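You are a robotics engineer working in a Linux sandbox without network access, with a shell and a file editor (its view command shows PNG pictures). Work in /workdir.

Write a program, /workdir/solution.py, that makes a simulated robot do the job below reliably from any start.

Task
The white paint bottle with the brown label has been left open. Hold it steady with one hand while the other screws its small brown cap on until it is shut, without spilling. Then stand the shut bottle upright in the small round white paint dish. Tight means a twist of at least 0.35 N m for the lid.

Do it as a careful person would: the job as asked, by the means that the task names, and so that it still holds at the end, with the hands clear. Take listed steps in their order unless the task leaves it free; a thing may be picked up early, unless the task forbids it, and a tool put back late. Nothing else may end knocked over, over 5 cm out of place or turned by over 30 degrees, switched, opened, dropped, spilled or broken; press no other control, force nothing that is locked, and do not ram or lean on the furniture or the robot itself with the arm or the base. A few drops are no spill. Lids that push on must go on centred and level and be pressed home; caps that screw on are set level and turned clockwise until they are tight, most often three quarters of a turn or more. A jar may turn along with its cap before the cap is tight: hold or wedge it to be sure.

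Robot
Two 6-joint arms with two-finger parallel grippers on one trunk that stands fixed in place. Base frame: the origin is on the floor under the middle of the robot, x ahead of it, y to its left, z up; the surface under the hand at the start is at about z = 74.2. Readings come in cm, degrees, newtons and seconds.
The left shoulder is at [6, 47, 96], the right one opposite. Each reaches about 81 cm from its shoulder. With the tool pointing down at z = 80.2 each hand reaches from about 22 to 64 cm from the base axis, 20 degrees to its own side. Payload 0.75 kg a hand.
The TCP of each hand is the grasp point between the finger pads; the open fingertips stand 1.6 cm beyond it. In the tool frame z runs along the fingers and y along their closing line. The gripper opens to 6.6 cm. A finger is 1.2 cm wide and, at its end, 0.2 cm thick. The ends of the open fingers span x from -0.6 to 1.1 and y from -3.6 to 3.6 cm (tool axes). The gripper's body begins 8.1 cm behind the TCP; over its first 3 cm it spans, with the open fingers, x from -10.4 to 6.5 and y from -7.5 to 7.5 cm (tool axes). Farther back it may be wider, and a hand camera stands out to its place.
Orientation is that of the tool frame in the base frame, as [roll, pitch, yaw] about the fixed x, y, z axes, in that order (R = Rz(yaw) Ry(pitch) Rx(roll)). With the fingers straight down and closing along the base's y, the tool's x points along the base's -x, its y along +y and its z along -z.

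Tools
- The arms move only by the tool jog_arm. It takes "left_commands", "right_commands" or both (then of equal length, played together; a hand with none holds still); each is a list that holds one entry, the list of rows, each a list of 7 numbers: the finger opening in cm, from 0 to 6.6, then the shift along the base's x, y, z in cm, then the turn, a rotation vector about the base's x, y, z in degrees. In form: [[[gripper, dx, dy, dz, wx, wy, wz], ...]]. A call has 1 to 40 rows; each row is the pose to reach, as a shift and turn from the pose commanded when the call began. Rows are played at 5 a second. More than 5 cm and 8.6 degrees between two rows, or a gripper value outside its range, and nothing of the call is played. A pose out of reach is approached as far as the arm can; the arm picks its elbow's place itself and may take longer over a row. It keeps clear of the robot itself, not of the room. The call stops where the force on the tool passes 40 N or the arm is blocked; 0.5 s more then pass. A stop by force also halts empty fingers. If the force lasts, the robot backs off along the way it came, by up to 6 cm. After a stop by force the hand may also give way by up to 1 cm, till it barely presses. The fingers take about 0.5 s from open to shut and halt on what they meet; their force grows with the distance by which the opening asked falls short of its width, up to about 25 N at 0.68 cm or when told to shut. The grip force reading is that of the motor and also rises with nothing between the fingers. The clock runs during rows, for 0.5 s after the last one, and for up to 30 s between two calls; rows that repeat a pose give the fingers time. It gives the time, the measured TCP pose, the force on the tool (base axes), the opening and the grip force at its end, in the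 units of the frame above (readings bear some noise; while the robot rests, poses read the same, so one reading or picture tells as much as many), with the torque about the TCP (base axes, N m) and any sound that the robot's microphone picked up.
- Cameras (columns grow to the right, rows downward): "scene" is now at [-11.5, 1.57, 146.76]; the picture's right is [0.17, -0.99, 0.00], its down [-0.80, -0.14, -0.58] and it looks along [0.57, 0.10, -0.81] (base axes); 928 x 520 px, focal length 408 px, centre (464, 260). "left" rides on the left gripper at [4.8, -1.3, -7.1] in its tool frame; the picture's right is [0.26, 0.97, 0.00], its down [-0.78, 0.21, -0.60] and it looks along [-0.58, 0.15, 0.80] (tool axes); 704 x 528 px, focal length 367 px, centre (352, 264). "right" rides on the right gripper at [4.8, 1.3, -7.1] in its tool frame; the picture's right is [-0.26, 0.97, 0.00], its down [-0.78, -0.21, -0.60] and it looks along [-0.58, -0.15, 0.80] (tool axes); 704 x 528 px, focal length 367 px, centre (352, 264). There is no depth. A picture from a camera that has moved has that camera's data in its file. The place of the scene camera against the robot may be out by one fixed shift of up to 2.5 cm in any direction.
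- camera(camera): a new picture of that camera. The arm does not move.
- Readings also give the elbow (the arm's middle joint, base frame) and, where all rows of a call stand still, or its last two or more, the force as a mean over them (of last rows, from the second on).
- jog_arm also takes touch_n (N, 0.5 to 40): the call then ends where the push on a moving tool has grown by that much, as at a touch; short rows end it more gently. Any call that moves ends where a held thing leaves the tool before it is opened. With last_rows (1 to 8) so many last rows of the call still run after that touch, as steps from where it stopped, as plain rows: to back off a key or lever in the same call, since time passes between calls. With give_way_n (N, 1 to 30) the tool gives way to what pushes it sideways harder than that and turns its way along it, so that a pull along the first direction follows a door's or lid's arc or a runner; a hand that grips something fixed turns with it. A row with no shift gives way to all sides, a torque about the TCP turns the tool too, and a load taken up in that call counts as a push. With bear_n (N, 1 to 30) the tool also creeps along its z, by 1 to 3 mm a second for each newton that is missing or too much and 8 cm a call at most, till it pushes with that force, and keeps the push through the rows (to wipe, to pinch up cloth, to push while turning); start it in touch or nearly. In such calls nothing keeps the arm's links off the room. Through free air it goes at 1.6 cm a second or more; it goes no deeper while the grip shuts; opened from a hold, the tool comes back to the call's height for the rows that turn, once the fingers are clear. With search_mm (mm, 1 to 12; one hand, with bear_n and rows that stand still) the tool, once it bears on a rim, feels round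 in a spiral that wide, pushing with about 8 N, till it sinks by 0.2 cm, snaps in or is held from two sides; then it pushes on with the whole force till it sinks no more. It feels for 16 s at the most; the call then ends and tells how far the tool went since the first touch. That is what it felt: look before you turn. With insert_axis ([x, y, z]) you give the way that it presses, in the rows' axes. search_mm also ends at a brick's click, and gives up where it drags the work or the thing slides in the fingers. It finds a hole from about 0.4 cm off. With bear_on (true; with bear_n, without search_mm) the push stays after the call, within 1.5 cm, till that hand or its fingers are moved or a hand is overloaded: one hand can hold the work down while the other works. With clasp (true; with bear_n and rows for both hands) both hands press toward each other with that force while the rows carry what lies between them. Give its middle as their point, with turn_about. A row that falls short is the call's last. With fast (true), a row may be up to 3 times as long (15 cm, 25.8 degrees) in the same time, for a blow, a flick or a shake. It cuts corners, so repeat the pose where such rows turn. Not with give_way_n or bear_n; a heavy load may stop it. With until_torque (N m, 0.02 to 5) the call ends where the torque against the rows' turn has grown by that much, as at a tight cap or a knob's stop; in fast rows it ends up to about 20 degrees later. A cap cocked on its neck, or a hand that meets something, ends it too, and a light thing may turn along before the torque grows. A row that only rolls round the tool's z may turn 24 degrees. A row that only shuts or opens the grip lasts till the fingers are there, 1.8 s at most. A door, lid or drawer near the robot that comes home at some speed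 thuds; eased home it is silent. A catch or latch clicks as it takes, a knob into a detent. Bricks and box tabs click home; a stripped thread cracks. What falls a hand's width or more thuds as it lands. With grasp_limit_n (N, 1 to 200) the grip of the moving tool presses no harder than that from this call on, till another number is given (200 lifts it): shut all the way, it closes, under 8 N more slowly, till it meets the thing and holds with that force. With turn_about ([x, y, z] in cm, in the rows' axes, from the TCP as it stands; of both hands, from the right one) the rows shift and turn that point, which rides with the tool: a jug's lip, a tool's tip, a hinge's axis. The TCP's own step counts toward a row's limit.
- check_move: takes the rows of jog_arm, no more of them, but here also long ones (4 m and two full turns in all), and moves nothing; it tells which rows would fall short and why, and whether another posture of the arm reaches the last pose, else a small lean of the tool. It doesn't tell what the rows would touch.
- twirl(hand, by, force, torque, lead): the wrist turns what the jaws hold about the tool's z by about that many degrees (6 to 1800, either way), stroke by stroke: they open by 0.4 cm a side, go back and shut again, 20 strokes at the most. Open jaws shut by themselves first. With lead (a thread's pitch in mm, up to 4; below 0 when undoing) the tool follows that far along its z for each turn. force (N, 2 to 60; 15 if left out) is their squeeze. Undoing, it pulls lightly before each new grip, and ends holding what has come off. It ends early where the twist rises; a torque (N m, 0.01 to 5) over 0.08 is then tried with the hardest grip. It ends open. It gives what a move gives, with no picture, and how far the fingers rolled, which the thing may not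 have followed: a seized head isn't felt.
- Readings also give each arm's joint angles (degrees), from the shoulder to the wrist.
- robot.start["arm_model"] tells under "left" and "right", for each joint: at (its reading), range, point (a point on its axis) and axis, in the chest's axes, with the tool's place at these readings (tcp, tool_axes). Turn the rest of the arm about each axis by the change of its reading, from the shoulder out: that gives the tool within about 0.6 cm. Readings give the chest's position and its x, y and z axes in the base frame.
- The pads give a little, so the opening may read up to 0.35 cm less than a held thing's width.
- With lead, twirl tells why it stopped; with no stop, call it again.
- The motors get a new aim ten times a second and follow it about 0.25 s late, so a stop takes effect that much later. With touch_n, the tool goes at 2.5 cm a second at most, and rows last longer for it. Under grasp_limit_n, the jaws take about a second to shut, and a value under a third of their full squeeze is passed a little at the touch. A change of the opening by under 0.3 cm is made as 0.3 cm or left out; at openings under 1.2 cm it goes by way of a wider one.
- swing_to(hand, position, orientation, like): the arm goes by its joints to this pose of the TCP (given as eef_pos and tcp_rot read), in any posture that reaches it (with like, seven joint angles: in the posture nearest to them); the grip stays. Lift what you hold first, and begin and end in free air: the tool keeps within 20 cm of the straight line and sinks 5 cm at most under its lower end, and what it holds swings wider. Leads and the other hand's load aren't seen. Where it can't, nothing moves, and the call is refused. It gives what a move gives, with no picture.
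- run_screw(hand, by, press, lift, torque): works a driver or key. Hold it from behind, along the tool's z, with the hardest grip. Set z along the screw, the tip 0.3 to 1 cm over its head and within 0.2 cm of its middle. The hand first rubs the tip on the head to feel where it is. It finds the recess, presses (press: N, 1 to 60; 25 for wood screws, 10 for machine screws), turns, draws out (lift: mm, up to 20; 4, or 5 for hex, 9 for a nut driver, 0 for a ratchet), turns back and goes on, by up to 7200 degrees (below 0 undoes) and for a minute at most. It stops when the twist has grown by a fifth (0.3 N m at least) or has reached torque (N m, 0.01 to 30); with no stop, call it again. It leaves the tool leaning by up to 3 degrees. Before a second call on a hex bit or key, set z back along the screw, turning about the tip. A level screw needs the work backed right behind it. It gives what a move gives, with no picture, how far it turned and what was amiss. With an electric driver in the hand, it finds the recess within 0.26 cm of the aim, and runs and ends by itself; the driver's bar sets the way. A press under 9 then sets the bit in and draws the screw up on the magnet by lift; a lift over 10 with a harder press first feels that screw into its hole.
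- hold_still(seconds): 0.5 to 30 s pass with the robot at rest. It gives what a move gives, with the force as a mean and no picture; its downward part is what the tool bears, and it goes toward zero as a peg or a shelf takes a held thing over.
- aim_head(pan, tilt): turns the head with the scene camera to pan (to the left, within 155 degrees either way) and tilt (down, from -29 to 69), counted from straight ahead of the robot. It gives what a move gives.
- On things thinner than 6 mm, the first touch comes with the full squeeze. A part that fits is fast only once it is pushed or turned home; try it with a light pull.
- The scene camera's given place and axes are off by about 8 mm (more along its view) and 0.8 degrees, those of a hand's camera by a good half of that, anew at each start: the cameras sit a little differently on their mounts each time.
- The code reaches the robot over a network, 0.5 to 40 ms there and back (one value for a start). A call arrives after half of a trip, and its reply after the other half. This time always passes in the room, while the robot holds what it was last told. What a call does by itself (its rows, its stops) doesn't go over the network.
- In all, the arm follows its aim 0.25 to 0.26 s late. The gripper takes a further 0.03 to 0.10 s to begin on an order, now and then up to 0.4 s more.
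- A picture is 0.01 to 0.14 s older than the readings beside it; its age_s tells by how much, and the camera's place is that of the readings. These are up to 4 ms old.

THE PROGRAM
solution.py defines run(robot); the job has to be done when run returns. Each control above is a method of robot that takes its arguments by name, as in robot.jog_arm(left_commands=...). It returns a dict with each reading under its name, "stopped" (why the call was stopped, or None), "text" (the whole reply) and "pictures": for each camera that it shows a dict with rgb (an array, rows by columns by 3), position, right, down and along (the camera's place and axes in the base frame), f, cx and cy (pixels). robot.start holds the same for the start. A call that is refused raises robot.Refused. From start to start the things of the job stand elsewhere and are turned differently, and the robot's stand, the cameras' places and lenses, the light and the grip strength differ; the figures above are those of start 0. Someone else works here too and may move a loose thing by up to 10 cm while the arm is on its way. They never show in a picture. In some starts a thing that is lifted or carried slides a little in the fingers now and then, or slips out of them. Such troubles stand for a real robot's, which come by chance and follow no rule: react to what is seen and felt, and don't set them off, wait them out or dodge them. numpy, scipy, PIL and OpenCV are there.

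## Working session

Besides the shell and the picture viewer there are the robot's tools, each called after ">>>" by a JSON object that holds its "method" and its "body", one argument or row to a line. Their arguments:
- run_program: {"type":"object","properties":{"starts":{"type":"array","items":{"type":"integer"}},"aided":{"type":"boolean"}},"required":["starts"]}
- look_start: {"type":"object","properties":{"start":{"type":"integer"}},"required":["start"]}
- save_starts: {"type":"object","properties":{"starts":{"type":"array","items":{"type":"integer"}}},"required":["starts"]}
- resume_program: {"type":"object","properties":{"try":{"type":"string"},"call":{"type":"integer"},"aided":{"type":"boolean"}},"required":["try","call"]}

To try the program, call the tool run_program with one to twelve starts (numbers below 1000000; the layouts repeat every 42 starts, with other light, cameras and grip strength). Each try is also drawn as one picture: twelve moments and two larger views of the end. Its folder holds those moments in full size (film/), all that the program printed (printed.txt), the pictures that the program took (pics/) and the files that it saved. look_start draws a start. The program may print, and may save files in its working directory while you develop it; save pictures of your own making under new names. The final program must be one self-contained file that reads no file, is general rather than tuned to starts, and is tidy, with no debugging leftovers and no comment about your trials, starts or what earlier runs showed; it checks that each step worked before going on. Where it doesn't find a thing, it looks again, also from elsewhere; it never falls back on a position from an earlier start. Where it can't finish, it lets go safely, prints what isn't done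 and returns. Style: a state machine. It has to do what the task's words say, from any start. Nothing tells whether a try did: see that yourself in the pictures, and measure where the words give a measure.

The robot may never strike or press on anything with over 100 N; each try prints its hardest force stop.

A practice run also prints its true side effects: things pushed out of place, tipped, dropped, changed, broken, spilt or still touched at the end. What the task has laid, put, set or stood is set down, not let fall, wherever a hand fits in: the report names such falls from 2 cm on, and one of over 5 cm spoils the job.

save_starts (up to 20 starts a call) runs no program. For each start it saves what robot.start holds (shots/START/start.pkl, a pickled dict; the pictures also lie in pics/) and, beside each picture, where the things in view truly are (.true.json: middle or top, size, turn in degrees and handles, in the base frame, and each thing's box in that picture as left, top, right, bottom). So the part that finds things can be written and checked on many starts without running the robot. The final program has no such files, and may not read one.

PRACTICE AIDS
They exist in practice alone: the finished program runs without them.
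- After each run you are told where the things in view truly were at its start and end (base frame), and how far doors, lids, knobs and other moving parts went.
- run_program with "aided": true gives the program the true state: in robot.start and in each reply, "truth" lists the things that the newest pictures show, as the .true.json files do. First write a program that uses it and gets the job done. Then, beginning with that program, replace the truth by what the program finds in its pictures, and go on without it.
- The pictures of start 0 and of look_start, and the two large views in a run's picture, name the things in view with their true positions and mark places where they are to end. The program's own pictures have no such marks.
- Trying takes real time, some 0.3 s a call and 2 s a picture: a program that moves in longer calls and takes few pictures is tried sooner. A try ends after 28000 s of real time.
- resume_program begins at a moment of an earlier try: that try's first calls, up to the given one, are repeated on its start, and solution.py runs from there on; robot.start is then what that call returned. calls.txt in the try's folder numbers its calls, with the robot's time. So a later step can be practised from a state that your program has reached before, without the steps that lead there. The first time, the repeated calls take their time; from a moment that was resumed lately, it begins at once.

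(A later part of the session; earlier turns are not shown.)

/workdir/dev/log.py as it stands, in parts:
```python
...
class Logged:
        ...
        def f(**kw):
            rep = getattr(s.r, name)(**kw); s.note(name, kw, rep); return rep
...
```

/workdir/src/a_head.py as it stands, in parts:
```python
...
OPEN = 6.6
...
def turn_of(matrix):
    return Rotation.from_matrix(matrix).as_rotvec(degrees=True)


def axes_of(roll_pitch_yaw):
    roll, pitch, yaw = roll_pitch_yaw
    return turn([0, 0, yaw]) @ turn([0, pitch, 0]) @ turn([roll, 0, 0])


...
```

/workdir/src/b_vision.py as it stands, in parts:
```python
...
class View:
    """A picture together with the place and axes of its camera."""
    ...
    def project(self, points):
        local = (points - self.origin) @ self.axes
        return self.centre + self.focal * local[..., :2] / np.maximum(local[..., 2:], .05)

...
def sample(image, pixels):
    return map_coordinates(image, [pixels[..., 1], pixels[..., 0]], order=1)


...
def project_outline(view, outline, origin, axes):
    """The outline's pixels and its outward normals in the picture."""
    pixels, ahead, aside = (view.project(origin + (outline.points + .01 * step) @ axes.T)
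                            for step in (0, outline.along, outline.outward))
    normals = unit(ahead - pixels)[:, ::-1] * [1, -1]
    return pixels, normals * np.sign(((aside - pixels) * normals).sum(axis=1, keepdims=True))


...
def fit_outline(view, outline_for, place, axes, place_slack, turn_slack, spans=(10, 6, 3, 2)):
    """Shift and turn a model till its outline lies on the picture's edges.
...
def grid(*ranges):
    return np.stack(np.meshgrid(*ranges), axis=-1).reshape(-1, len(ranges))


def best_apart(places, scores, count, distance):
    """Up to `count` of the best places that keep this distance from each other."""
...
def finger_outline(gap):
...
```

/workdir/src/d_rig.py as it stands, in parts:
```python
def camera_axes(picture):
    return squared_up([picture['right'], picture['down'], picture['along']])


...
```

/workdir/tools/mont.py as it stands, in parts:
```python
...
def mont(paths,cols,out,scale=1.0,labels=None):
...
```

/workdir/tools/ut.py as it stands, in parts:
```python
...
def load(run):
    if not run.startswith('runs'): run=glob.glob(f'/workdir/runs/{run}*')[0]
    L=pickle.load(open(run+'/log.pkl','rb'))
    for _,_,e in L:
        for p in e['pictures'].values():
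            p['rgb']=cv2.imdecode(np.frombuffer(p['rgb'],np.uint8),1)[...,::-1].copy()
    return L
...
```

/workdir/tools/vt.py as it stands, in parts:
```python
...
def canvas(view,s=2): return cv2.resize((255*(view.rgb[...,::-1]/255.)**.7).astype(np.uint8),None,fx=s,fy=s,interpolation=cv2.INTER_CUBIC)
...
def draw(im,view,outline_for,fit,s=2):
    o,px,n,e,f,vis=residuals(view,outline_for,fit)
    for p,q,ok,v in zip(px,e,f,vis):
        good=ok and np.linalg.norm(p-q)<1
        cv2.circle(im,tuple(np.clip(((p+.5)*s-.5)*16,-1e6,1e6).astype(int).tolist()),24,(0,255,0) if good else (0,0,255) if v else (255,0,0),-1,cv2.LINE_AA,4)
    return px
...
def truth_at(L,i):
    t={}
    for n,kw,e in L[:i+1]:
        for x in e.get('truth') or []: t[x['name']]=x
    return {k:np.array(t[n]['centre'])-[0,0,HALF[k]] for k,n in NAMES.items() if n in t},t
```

View /workdir/view/a.png

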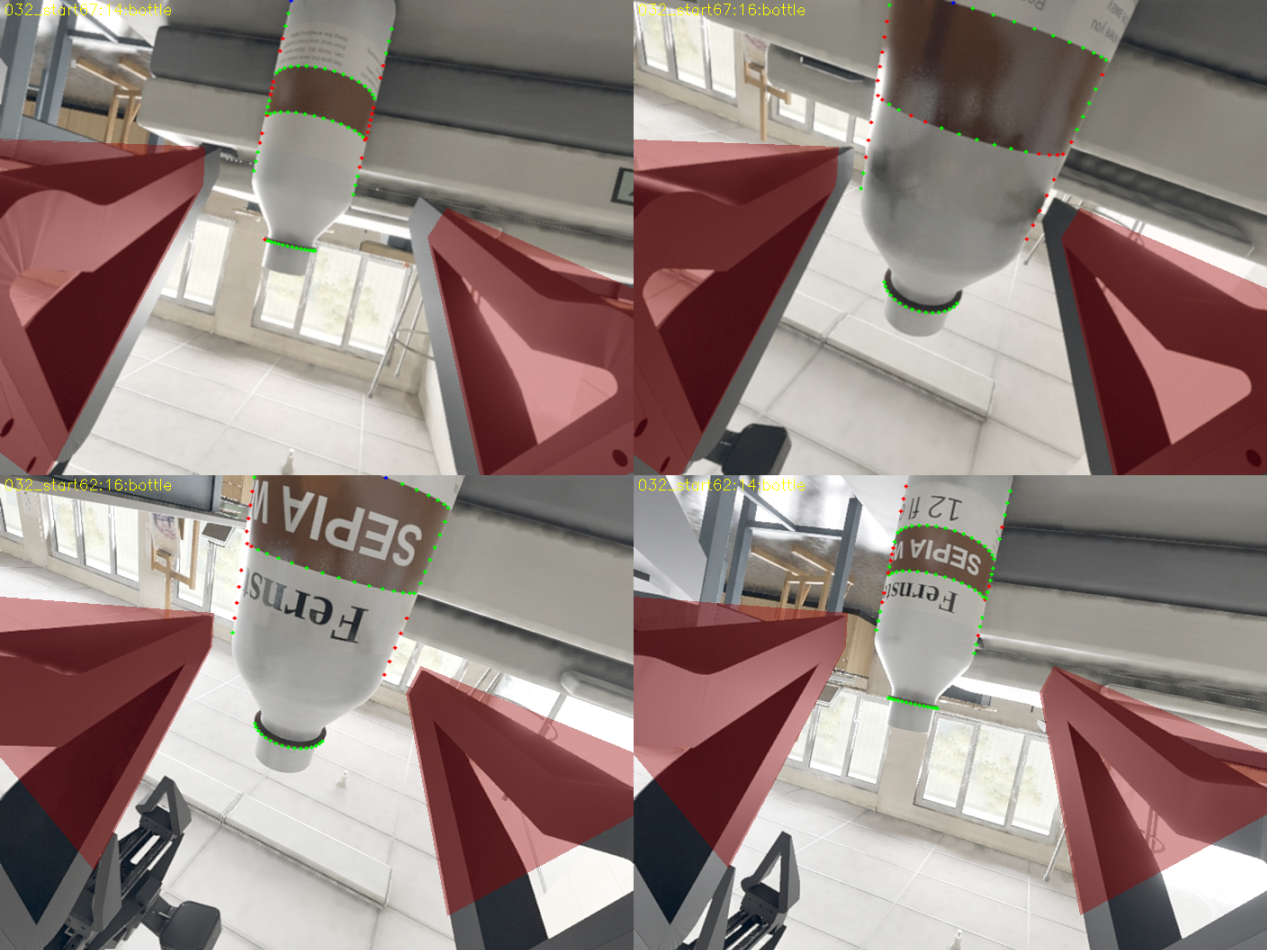

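```bash
cd /workdir/tools && cat > c3.py <<'E'
from vt import *
np.set_printoptions(precision=2,suppress=True,linewidth=200)
run,side=sys.argv[1:3]
L=load(run)
st=L[0][2]; p0=st['pictures'][side]; ax=axes_of(st[side+'_tcp_rot'])
given=ax.T@(np.array(p0['position'])-st[side+'_eef_pos']),ax.T@camera_axes(p0)
P=[p0]; gap=6.6
for n,kw,e in L[1:]:
    gap=e.get(side+'_finger_gap',gap)
    if n=='camera' and kw['camera']==side and gap>6.5: P.append(e['pictures'][side])
P=P[:7]; print(len(P),p0['f'])
outline=finger_outline(OPEN); R=float(sys.argv[3]) if len(sys.argv)>3 else 2.6
shifts=grid(*[np.arange(-R,R+.01,.1)]*3); ims=[]
for rgb in (P[1]['rgb'],np.mean([p['rgb'] for p in P],axis=0).astype(np.uint8)):
    view=View({**p0,'rgb':rgb},*given); view.rgb=rgb
    normals=project_outline(view,outline,np.zeros(3),np.eye(3))[1]
    pixels,light=view.project(shifts[:,None]+outline.points),cv2.GaussianBlur(view.light,(0,0),2)
    contrast=np.clip(sample(light,pixels+3*normals)-sample(light,pixels-3*normals),-.2,.7)
    fits=[]
    for shift in best_apart(shifts,contrast.mean(axis=1),10,.45):
        fit=fit_outline(view,lambda eye:outline,shift,np.eye(3),1,.25,(6,3,2)); fits.append(fit)
        print(shift,fit.place,'cam',fit.place@given[1],turn_of(fit.axes),'%.2f %.2f'%(fit.share,fit.share-.05*fit.place@fit.place))
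    fits.sort(key=lambda f:-f.share)
    im=canvas(view,1); draw(im,view,lambda e:outline,fits[0],1); ims.append(im); print()
mont(ims,2,'/workdir/view/a.png',1)
E
python c3.py 032_start67 left
```

```text
7 367.0
[-0.8 -0.1  1.4] [-0.64 -0.15  0.98] cam [-0.31 -0.11  1.13] [ 0.26 -0.1  -0.77] 0.78 0.71
[-0.6 -0.1  0.9] [-0.64 -0.15  0.97] cam [-0.31 -0.11  1.13] [ 0.26 -0.1  -0.78] 0.78 0.71
[-1.   0.1  1.9] [-0.89  0.15  1.71] cam [-0.08 -0.3   1.91] [-0.03 -0.12  0.19] 0.85 0.66
[-0.2  0.1 -0.3] [-0.2   0.09 -0.27] cam [ 0.04  0.33 -0.09] [-0.09 -0.09  0.57] 0.85 0.85
[-0.3  0.1  0.2] [-0.2   0.09 -0.27] cam [ 0.04  0.33 -0.09] [-0.09 -0.08  0.57] 0.85 0.85
[-0.5  0.3  0.7] [-0.37  0.34  0.53] cam [0.23 0.04 0.7 ] [-0.15 -0.07  0.27] 0.53 0.50
[-1.1  0.2  2.4] [-0.89  0.15  1.71] cam [-0.08 -0.3   1.91] [-0.03 -0.12  0.19] 0.85 0.66
[-0.1  0.  -0.8] [-0.2   0.09 -0.27] cam [ 0.04  0.33 -0.09] [-0.09 -0.08  0.58] 0.85 0.85
[ 0.1 -0.2 -1.3] [-0.06 -0.11 -0.7 ] cam [-0.12  0.44 -0.54] [ 0.07 -0.11 -0.14] 0.65 0.62
[-0.5 -0.3  0.5] [-0.84  0.09  1.56] cam [-0.13 -0.26  1.75] [ 0.09 -0.15 -0.02] 0.69 0.53

[-0.9  0.1  1.6] [-0.88  0.15  1.7 ] cam [-0.08 -0.3   1.89] [-0.07 -0.15  0.16] 1.00 0.82
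[-0.7 -0.1  1.2] [-0.64 -0.15  0.96] cam [-0.31 -0.11  1.12] [ 0.26 -0.07 -0.81] 0.81 0.74
[-1.   0.1  2.1] [-0.88  0.15  1.7 ] cam [-0.08 -0.3   1.89] [-0.07 -0.15  0.16] 1.00 0.82
[-0.5  0.3  0.6] [-0.37  0.34  0.5 ] cam [0.23 0.06 0.67] [-0.15 -0.07  0.28] 0.62 0.60
[-0.3  0.1 -0.1] [-0.19  0.09 -0.28] cam [ 0.04  0.34 -0.1 ] [-0.1  -0.11  0.58] 0.85 0.85
[-1.2  0.   2.5] [-0.96  0.12  1.92] cam [-0.13 -0.37  2.11] [-0.   -0.09 -0.05] 0.70 0.47
[-0.1  0.  -0.5] [-0.19  0.09 -0.28] cam [ 0.04  0.34 -0.1 ] [-0.1  -0.11  0.58] 0.85 0.85
[-0.6 -0.2  0.7] [-0.64 -0.15  0.96] cam [-0.31 -0.1   1.11] [ 0.26 -0.06 -0.81] 0.81 0.74
[-1.1  0.5  2.5] [-0.88  0.15  1.7 ] cam [-0.08 -0.3   1.89] [-0.06 -0.13  0.16] 1.00 0.82
[-0.4 -0.1  0.3] [-0.37 -0.01  0.21] cam [-0.1   0.16  0.38] [-0.03 -0.09 -0.02] 0.65 0.64
```

View /workdir/view/a.png

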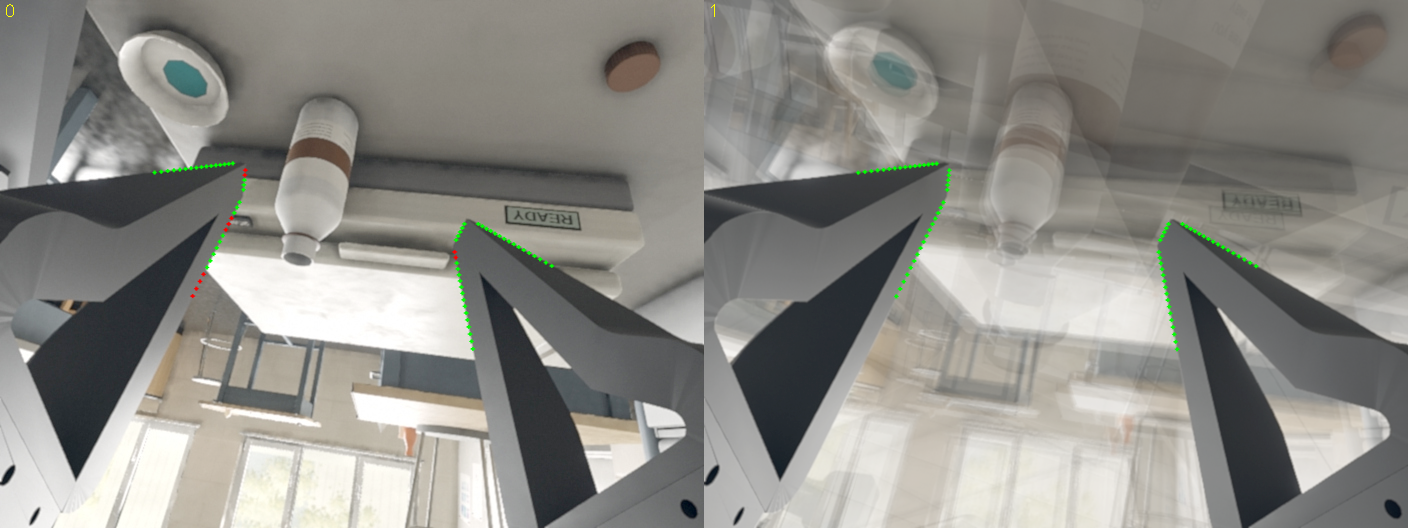

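```bash
cd /workdir/tools && cat > c4.py <<'E'
from vt import *
import os
from multiprocessing import Pool
np.set_printoptions(precision=2,suppress=True,linewidth=200)
def job(a):
    run,side=a
    cv2.setNumThreads(1)
    try: L=load(os.path.basename(run))
    except Exception as e: return None
    st=L[0][2]
    if st.get('clock',1)>0: return None
    p0=st['pictures'][side]; ax=axes_of(st[side+'_tcp_rot'])
    given=ax.T@(np.array(p0['position'])-st[side+'_eef_pos']),ax.T@camera_axes(p0)
    P=[p0]; gap=6.6
    for n,kw,e in L[1:]:
        gap=e.get(side+'_finger_gap',gap)
        if n=='camera' and kw['camera']==side and gap>6.5: P.append(e['pictures'][side])
    P=P[:6]
    if len(P)<4: return None
    outline=finger_outline(OPEN)
    shifts=grid(np.arange(-1.2,1.21,.08),np.arange(-1.2,1.21,.08),np.arange(-3,3.01,.15))@given[1].T
    out=[]
    for k in range(1,len(P)):
      row=[]
      for rgb in (P[k]['rgb'],np.mean([p['rgb'] for p in P[:k+1]],axis=0).astype(np.uint8)):
        view=View({**p0,'rgb':rgb},*given)
        normals=project_outline(view,outline,np.zeros(3),np.eye(3))[1]
        pixels,light=view.project(shifts[:,None]+outline.points),cv2.GaussianBlur(view.light,(0,0),2)
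        contrast=np.clip(sample(light,pixels+3*normals)-sample(light,pixels-3*normals),-.2,.7)
        fits=[]
        for shift in best_apart(shifts,contrast.mean(axis=1),6,.45):
            fit=fit_outline(view,lambda eye:outline,shift,np.eye(3),1,.25,(6,3,2)); fits.append(np.r_[fit.place@given[1],turn_of(fit.axes)@given[1],fit.share])
        row.append(np.array(fits))
      out.append(row)
    return os.path.basename(run),side,out,[p['rgb'] for p in P],p0,given
if __name__=='__main__':
    runs={}
    for r in sorted(glob.glob('/workdir/runs/0[23]*')):
        if os.path.exists(r+'/log.pkl') and os.path.getsize(r+'/log.pkl')>3e6: runs[r.split('start')[-1]]=r
    with Pool(2) as p: R=[r for r in p.map(job,[(r,s) for r in runs.values() for s in ('left','right')],1) if r]
    pickle.dump(R,open('/tmp/cal.pkl','wb')); print(len(R))
E
OMP_NUM_THREADS=1 OPENBLAS_NUM_THREADS=1 timeout 570 python c4.py
```

```text
68
```

```bash
cd /workdir/tools && cat > c5.py <<'E'
import pickle,numpy as np
np.set_printoptions(precision=2,suppress=True,linewidth=200)
R=pickle.load(open('/tmp/cal.pkl','rb'))
T=[]
for run,side,out,P,p0,given in R:
    last=out[-1][1]; b=last[last[:,6].argmax()]
    allf=np.vstack([f for row in out for f in row]); far=allf[np.linalg.norm(allf[:,:3]-b[:3],axis=1)>.35]
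    r=far[far[:,6].argmax()] if len(far) else np.zeros(7)
    T.append(b)
    print(run[4:],side[0],b[:3],'%.2f'%b[6],'rival',r[:3]-b[:3],'%.2f'%r[6],'own',[ '%.2f'%max([f[6] for f in np.vstack(row) if np.linalg.norm(f[:3]-b[:3])<.25],default=0) for row in out][:3])
T=np.array(T); print(T.mean(0),T.std(0))
E
python c5.py
```

```text
start0 l [-0.12 -0.01 -0.17] 1.00 rival [ 0.11  0.65 -1.92] 0.86 own ['0.96', '1.00', '0.95']
start0 r [-0.01 -0.58 -0.2 ] 0.99 rival [ 0.28  0.24 -0.84] 0.85 own ['1.00', '0.99', '0.99']
start16 l [ 0.18 -0.02  0.75] 1.00 rival [ 0.11  0.61 -1.96] 0.85 own ['0.85', '1.00', '1.00']
start16 r [-0.32 -0.11 -0.84] 0.93 rival [ 0.3   0.21 -0.78] 0.85 own ['0.92', '0.93', '0.93']
start19 l [ 0.39 -0.1   0.57] 1.00 rival [-0.24  0.16 -0.69] 0.91 own ['0.85', '0.95', '0.93']
start19 r [-0.31 -0.38 -0.97] 0.93 rival [ 0.31  0.23 -0.82] 0.79 own ['0.96', '0.92', '0.93']
start29 l [0.19 0.24 0.68] 1.00 rival [ 0.11  0.6  -1.92] 0.86 own ['0.80', '0.99', '0.99']
start29 r [-0.35 -0.07 -0.11] 0.97 rival [ 0.27  0.18 -0.71] 0.84 own ['1.00', '1.00', '1.00']
start5 l [-0.62 -0.27  0.76] 1.00 rival [ 0.16  0.62 -1.92] 0.86 own ['0.88', '0.97', '0.99']
start5 r [ 0.39 -0.46  1.16] 1.00 rival [ 0.25  0.23 -0.88] 0.88 own ['0.97', '0.97', '1.00']
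start7 l [-0.06  0.23 -0.14] 1.00 rival [ 0.14  0.61 -1.89] 0.85 own ['0.81', '0.97', '0.93']
start7 r [-0.35  0.48  0.23] 0.91 rival [ 0.24  0.14 -0.66] 0.76 own ['0.91', '0.92', '0.95']
start11 l [-0.05 -0.33 -0.32] 1.00 rival [ 0.11  0.7  -1.93] 0.86 own ['0.86', '0.95', '0.93']
start11 r [ 0.14 -0.51  0.55] 0.95 rival [ 0.26  0.23 -0.86] 0.81 own ['0.93', '0.95', '0.95']
start12 l [-0.69 -0.4  -0.44] 1.00 rival [ 0.14  0.66 -1.91] 0.86 own ['0.91', '0.95', '0.89']
start12 r [0.26 0.02 1.2 ] 0.99 rival [ 0.24  0.19 -0.81] 0.86 own ['0.99', '0.99', '0.99']
start13 l [-0.29 -0.12  0.37] 1.00 rival [ 0.13  0.63 -1.93] 0.86 own ['0.99', '1.00', '1.00']
start13 r [-0.06 -0.11  0.29] 0.96 rival [ 0.26  0.21 -0.8 ] 0.77 own ['0.97', '0.97', '0.97']
start4 l [-0.12  0.03 -0.13] 1.00 rival [ 0.14  0.61 -1.9 ] 0.84 own ['0.97', '0.96', '0.95']
start4 r [ 0.19  0.27 -0.34] 0.99 rival [ 0.27  0.2  -0.81] 0.84 own ['0.99', '0.99', '0.99']
start6 l [-0.33 -0.35 -0.46] 1.00 rival [ 0.12  0.66 -1.91] 0.86 own ['0.86', '0.92', '0.91']
start6 r [-0.11 -0.28  1.16] 0.99 rival [ 0.24  0.19 -0.76] 0.86 own ['0.99', '0.99', '0.99']
start8 l [ 0.56  0.03 -0.18] 1.00 rival [ 0.08  0.66 -1.93] 0.86 own ['0.92', '1.00', '0.91']
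start8 r [-0.28  0.26  0.87] 0.96 rival [ 0.22  0.15 -0.65] 0.80 own ['0.96', '0.96', '0.96']
start9 l [-0.2  -0.16  1.08] 1.00 rival [ 0.14  0.61 -1.93] 0.86 own ['0.88', '0.97', '0.91']
start9 r [0.49 0.1  0.55] 0.97 rival [ 0.24  0.2  -0.89] 0.73 own ['1.00', '0.99', '0.99']
start23 l [-0.31  0.13  0.2 ] 1.00 rival [ 0.16  0.6  -1.92] 0.86 own ['0.99', '1.00', '1.00']
start23 r [-0.11  0.32  0.12] 0.97 rival [ 0.1  -0.13  0.38] 0.70 own ['0.97', '0.99', '0.99']
start31 l [-0.08 -0.21  0.77] 1.00 rival [ 0.13  0.64 -1.93] 0.86 own ['0.91', '0.95', '0.97']
start31 r [ 0.32 -0.52  0.96] 0.99 rival [ 0.24  0.23 -0.87] 0.84 own ['1.00', '1.00', '0.99']
start34 l [-0.2  -0.38 -0.98] 1.00 rival [ 0.11  0.73 -1.92] 0.84 own ['0.95', '0.99', '0.99']
start34 r [-0.58 -0.12  0.64] 0.89 rival [ 0.24  0.16 -0.64] 0.86 own ['0.96', '0.89', '0.89']
start35 l [ 0.04 -0.18  0.34] 1.00 rival [ 0.12  0.66 -1.95] 0.86 own ['0.95', '0.97', '0.99']
start35 r [ 0.4   0.01 -0.93] 1.00 rival [ 0.3   0.23 -0.94] 0.71 own ['1.00', '1.00', '1.00']
start36 l [ 0.61 -0.52 -0.42] 1.00 rival [-0.29  0.19 -0.72] 0.88 own ['0.99', '1.00', '1.00']
start36 r [0.27 0.38 1.13] 0.99 rival [ 0.22  0.17 -0.77] 0.84 own ['1.00', '1.00', '0.99']
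start15 l [-0.05 -0.24  0.05] 1.00 rival [ 0.13  0.64 -1.92] 0.86 own ['0.88', '0.92', '0.91']
start15 r [ 0.12 -0.29  0.94] 0.97 rival [ 0.25  0.22 -0.84] 0.80 own ['0.97', '0.97', '0.99']
start17 l [ 0.14 -0.23  0.92] 1.00 rival [-0.24  0.17 -0.68] 0.91 own ['0.93', '1.00', '1.00']
start17 r [ 0.33 -0.28  0.25] 1.00 rival [ 0.26  0.24 -0.88] 0.81 own ['1.00', '1.00', '1.00']
start21 l [-0.09 -0.13  1.25] 1.00 rival [ 0.14  0.6  -1.94] 0.86 own ['0.97', '0.99', '0.91']
start21 r [-0.06 -0.28  0.58] 0.89 rival [ 0.25  0.19 -0.78] 0.86 own ['0.93', '0.93', '0.89']
start24 l [0.31 0.01 0.81] 1.00 rival [ 0.12  0.64 -1.96] 0.88 own ['0.93', '0.97', '0.95']
start24 r [ 0.33 -0.18  0.31] 0.96 rival [ 0.26  0.22 -0.85] 0.81 own ['0.96', '0.96', '0.96']
start27 l [ 0.34 -0.62  0.93] 1.00 rival [-0.24  0.19 -0.72] 0.91 own ['0.91', '0.92', '0.84']
start27 r [ 0.29 -0.16 -0.12] 0.95 rival [-0.11 -0.09  0.34] 0.73 own ['0.96', '0.95', '0.95']
start30 l [ 0.38 -0.4   0.02] 1.00 rival [ 0.1   0.67 -1.96] 0.86 own ['0.96', '0.99', '0.99']
start30 r [ 0.22  0.13 -0.68] 0.99 rival [ 0.28  0.22 -0.88] 0.83 own ['0.97', '0.97', '0.99']
start56 l [-0.19 -0.46  0.73] 1.00 rival [ 0.13  0.7  -1.96] 0.86 own ['0.86', '0.89', '0.91']
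start56 r [-0.31 -0.03  0.97] 0.95 rival [ 0.24  0.15 -0.68] 0.86 own ['0.92', '0.97', '0.93']
start60 l [ 0.28 -0.58  0.56] 1.00 rival [ 0.11  0.68 -1.98] 0.86 own ['0.81', '0.89', '1.00']
start60 r [0.1  0.33 0.02] 0.99 rival [ 0.25  0.18 -0.78] 0.76 own ['1.00', '0.99', '0.99']
start62 l [-0.15 -0.47  0.94] 0.97 rival [ 0.12  0.65 -1.96] 0.86 own ['0.85', '0.91', '0.85']
start67 l [-0.08 -0.3   1.89] 1.00 rival [ 0.12  0.63 -1.98] 0.85 own ['0.91', '0.93', '0.93']
start68 l [ 0.25 -0.02  0.76] 1.00 rival [-0.24  0.18 -0.73] 0.88 own ['0.99', '0.93', '0.99']
start68 r [-0.42 -0.08  0.43] 0.97 rival [ 0.24  0.16 -0.68] 0.78 own ['1.00', '0.99', '0.97']
start70 l [0.38 0.23 0.75] 1.00 rival [ 0.12  0.57 -1.92] 0.84 own ['0.85', '0.86', '0.91']
start70 r [-0.27 -0.13  0.08] 0.97 rival [ 0.27  0.2  -0.76] 0.85 own ['0.99', '0.97', '0.97']
start74 l [-0.3  -0.58 -1.22] 0.93 rival [-0.31  0.28 -0.96] 0.86 own ['0.84', '0.84', '0.86']
start74 r [-0.36  0.19  0.93] 0.99 rival [ 0.23  0.16 -0.66] 0.80 own ['0.97', '0.99', '0.99']
start75 l [ 0.41 -0.55  0.89] 1.00 rival [-0.25  0.2  -0.74] 0.89 own ['0.88', '0.97', '0.93']
start75 r [-0.22 -0.66  0.37] 0.73 rival [ 0.27  0.21 -0.8 ] 0.84 own ['1.00', '0.82', '0.77']
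start79 l [-0.06 -0.28  0.02] 0.97 rival [ 0.12  0.65 -1.92] 0.86 own ['0.77', '0.76', '0.80']
start79 r [-0.04  0.07 -0.6 ] 0.99 rival [ 0.28  0.2  -0.79] 0.81 own ['0.97', '1.00', '1.00']
start82 l [-0.37  0.07 -0.07] 1.00 rival [ 0.14  0.61 -1.91] 0.86 own ['0.86', '0.93', '0.93']
start82 r [ 0.49 -0.52  0.39] 0.74 rival [ 0.25  0.26 -0.96] 0.85 own ['0.95', '0.80', '0.77']
start83 l [-0.04 -0.4   0.32] 1.00 rival [ 0.12  0.67 -1.95] 0.86 own ['0.82', '0.95', '0.99']
start83 r [0.21 0.32 0.3 ] 0.97 rival [-0.17 -0.12  0.56] 0.72 own ['0.96', '0.97', '0.97']
[ 0.01 -0.15  0.32 -0.04  0.01 -0.02  0.97] [0.3  0.28 0.63 0.13 0.11 0.28 0.05]
```

```bash
cd /workdir/tools && cat > c6.py <<'E'
import pickle,numpy as np
np.set_printoptions(precision=2,suppress=True,linewidth=200)
R=pickle.load(open('/tmp/cal.pkl','rb'))
def ev(m,name,ncand=6,stop=.93):
    bad=np.zeros(5,int); who=[]; errs=[]
    for run,side,out,P,p0,given in R:
        allf=np.vstack([f for row in out for f in row]); t=allf[(allf[:,6]+.01*allf[:,2]).argmax()]
        best,bm=np.zeros(7),.62
        for k in range(5):
            if k<len(out) and bm<stop:
                for f in np.vstack([r[:ncand] for r in out[k]]):
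                    if m(f)>bm: best,bm=f,m(f)
            e=np.linalg.norm(best[:3]-t[:3])
            if e>.25: bad[k]+=1; who.append((run[9:],side[0],k))
        errs.append(e)
    print(name,bad,'max end err %.2f'%max(errs),'rms %.3f'%np.sqrt(np.mean(np.square(errs))),[w for w in who if w[2]>=1])
ev(lambda f:f[6]-.05*f[:3]@f[:3],'old',4)
for a in (0,.02,.04):
  for b in (0,.01,.02):
    for n in (4,6): ev(lambda f:f[6]-.05*f[:2]@f[:2]+a*f[2]-b*f[2]**2,f'{a} {b} {n}',n,.95)
E
python c6.py
```

```text
old [3 1 1 1 1] max end err 2.08 rms 0.252 [('67', 'l', 1), ('67', 'l', 2), ('67', 'l', 3), ('67', 'l', 4)]
0 0 4 [7 2 1 0 0] max end err 0.02 rms 0.008 [('74', 'l', 1), ('79', 'l', 1), ('79', 'l', 2)]
0 0 6 [7 2 1 0 0] max end err 0.02 rms 0.008 [('74', 'l', 1), ('79', 'l', 1), ('79', 'l', 2)]
0 0.01 4 [5 1 1 0 0] max end err 0.02 rms 0.008 [('79', 'l', 1), ('79', 'l', 2)]
0 0.01 6 [5 1 1 0 0] max end err 0.02 rms 0.008 [('79', 'l', 1), ('79', 'l', 2)]
0 0.02 4 [5 1 0 0 0] max end err 0.02 rms 0.008 [('79', 'l', 1)]
0 0.02 6 [5 1 0 0 0] max end err 0.02 rms 0.008 [('79', 'l', 1)]
0.02 0 4 [4 1 1 0 0] max end err 0.02 rms 0.008 [('79', 'l', 1), ('79', 'l', 2)]
0.02 0 6 [4 1 1 0 0] max end err 0.02 rms 0.008 [('79', 'l', 1), ('79', 'l', 2)]
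0.02 0.01 4 [3 1 0 0 0] max end err 0.02 rms 0.007 [('79', 'l', 1)]
0.02 0.01 6 [3 1 0 0 0] max end err 0.02 rms 0.007 [('79', 'l', 1)]
0.02 0.02 4 [1 0 0 0 0] max end err 0.02 rms 0.007 []
0.02 0.02 6 [1 0 0 0 0] max end err 0.02 rms 0.007 []
0.04 0 4 [1 1 0 0 0] max end err 0.02 rms 0.007 [('79', 'l', 1)]
0.04 0 6 [1 1 0 0 0] max end err 0.02 rms 0.007 [('79', 'l', 1)]
0.04 0.01 4 [0 0 0 0 0] max end err 0.02 rms 0.007 []
0.04 0.01 6 [0 0 0 0 0] max end err 0.02 rms 0.007 []
0.04 0.02 4 [1 0 0 0 0] max end err 0.02 rms 0.007 []
0.04 0.02 6 [1 0 0 0 0] max end err 0.02 rms 0.007 []
```

```bash
cd /workdir/tools && cat > q2.py <<'E'
from vt import *
import os
np.set_printoptions(precision=1,suppress=True,linewidth=200)
for r in sorted(glob.glob('/workdir/runs/02[6-9]*')+glob.glob('/workdir/runs/03*')):
    run=os.path.basename(r)
    try: L=load(run); N=pickle.load(open(r+'/notes.pkl','rb'))
    except Exception: continue
    S=[(n[1],n[2]) for n in N if n[0]=='state' and n[2]!='work_spot']
    stops=[(i,e['stopped'][:30]) for i,(n,kw,e) in enumerate(L) if e.get('stopped')]
    k=[j for j,s in enumerate(S) if s[1]=='bring_bottle']
    if not k or k[0]+1>=len(S): continue
    lo,hi=S[k[0]][0],S[k[0]+1][0]
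    T,_=truth_at(L,lo)
    if 'b' not in T: continue
    out=''
    for a in ('left','right'):
        c=[(np.linalg.norm(e[a+'_force']),e[a+'_finger_gap'],e[a+'_joint angles'][3]) for n,kw,e in L[lo+1:hi+1] if a+'_commands' in kw and kw[a+'_commands'][0][-1][0]==0]
        if c: c=np.array(c); out+=f'{a} n{len(c)} Fmax {c[:,0].max():.0f} gap {c[0,1]:.2f}..{c[:,1].min():.2f} elbow {c[0,2]:.0f}'
    allF=[max(np.linalg.norm(e[a+'_force']) for n,kw,e in L if a+'_force' in e) for a in ('left','right')]
    print(run,T['b'][:2],'L%.0f R%.0f'%(np.hypot(*(T['b'][:2]-[6,47])),np.hypot(*(T['b'][:2]-[6,-47]))),out,np.array(allF),stops[:2])
E
python q2.py
```

```text
030_start13 [45.4 10.6] L54 R70 left n7 Fmax 12 gap 5.54..5.54 elbow 120 [20.6 19.8] []
030_start23 [61.   3.9] L70 R75 left n9 Fmax 18 gap 5.63..5.53 elbow 78 [18.2 39.3] [(203, 'stopped in row 9 (right hand):'), (235, 'stopped in row 4 (right hand):')]
030_start31 [49.1 13.8] L54 R75 left n7 Fmax 13 gap 5.70..5.65 elbow 117 [14.1 25.6] []
030_start34 [45.8 12.4] L53 R72 left n6 Fmax 16 gap 5.62..5.62 elbow 121 [24.9 14.3] []
030_start35 [ 44.3 -19.4] L77 R47 right n4 Fmax 13 gap 2.69..2.69 elbow 82 [15.  23.4] [(138, 'stopped in row 17 (right hand)')]
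030_start36 [64.7  9.8] L69 R82 left n9 Fmax 24 gap 5.62..5.62 elbow 75 [24.4 29.6] []
030_start4 [47.9 -4.9] L67 R59 left n9 Fmax 12 gap 5.62..5.62 elbow 84 [16.9 23.9] []
030_start8 [51.   0.5] L65 R65 left n8 Fmax 14 gap 5.57..5.57 elbow 92 [22.3 24.2] []
031_start15 [50.5 -4.9] L68 R61 left n11 Fmax 14 gap 5.59..5.59 elbow 79 [18.2 28.9] []
031_start17 [44.   8.3] L54 R67 left n13 Fmax 11 gap 5.63..5.63 elbow 118 [19.3 21.9] [(148, 'stopped in row 6 (right hand):')]
031_start21 [54.9 -2. ] L69 R66 left n9 Fmax 13 gap 5.63..5.63 elbow 78 [13.8 12.7] []
031_start23 [61.   3.9] L70 R75 left n15 Fmax 16 gap 5.63..5.53 elbow 78 [17.7 22.9] []
031_start24 [59.5  2.9] L69 R73 left n12 Fmax 14 gap 5.68..5.68 elbow 77 [20.9 26.1] []
031_start27 [54.  -1.4] L68 R66 left n16 Fmax 18 gap 5.62..5.62 elbow 80 [22.9 26.7] []
031_start30 [65.9 12.7] L69 R85 left n15 Fmax 10 gap 5.62..5.62 elbow 78 [17.7 33.4] []
031_start34 [45.8 12.4] L53 R72 left n11 Fmax 10 gap 5.64..5.64 elbow 121 [18.4 25.8] []
032_start21 [54.9 -2. ] L69 R66 left n28 Fmax 22 gap 5.53..2.70 elbow 78 [22.1 12.6] [(50, 'stopped in row 5 (left hand): ')]
032_start56 [44.2 -4.7] L64 R57 left n10 Fmax 10 gap 5.59..5.56 elbow 93 [21.  23.3] []
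032_start60 [34.9  0.2] L55 R55  [16.6 28. ] []
032_start62 [ 34.2 -20.7] L73 R39 left n9 Fmax 27 gap 5.58..5.58 elbow 61 [28.6 13.1] [(28, 'stopped in row 4 (left hand): '), (67, 'stopped in row 4 (left hand): ')]
032_start67 [ 38.8 -17.9] L73 R44 left n1 Fmax 8 gap 5.12..5.12 elbow 56 [19.5 13.5] []
032_start68 [59.   2.6] L69 R73 left n13 Fmax 17 gap 5.67..5.67 elbow 77 [16.5 21.6] []
032_start70 [ 44.7 -14. ] L72 R51 left n10 Fmax 17 gap 5.62..5.62 elbow 67 [20.6 27.5] []
032_start74 [40.3  0.1] L58 R58 left n9 Fmax 9 gap 5.63..5.60 elbow 109 [14.2 21. ] []
032_start75 [52.3  8.5] L60 R72 left n10 Fmax 10 gap 5.60..5.60 elbow 104 [16.9 23.9] []
032_start79 [45.7  0.8] L61 R62 left n9 Fmax 11 gap 5.60..5.53 elbow 102 [18.5 23.8] []
032_start82 [49.6 -6.9] L69 R59 left n11 Fmax 15 gap 5.70..5.67 elbow 77 [20.6 19.4] []
032_start83 [42.7 -8.5] L67 R53  [17.8 25.1] []
```

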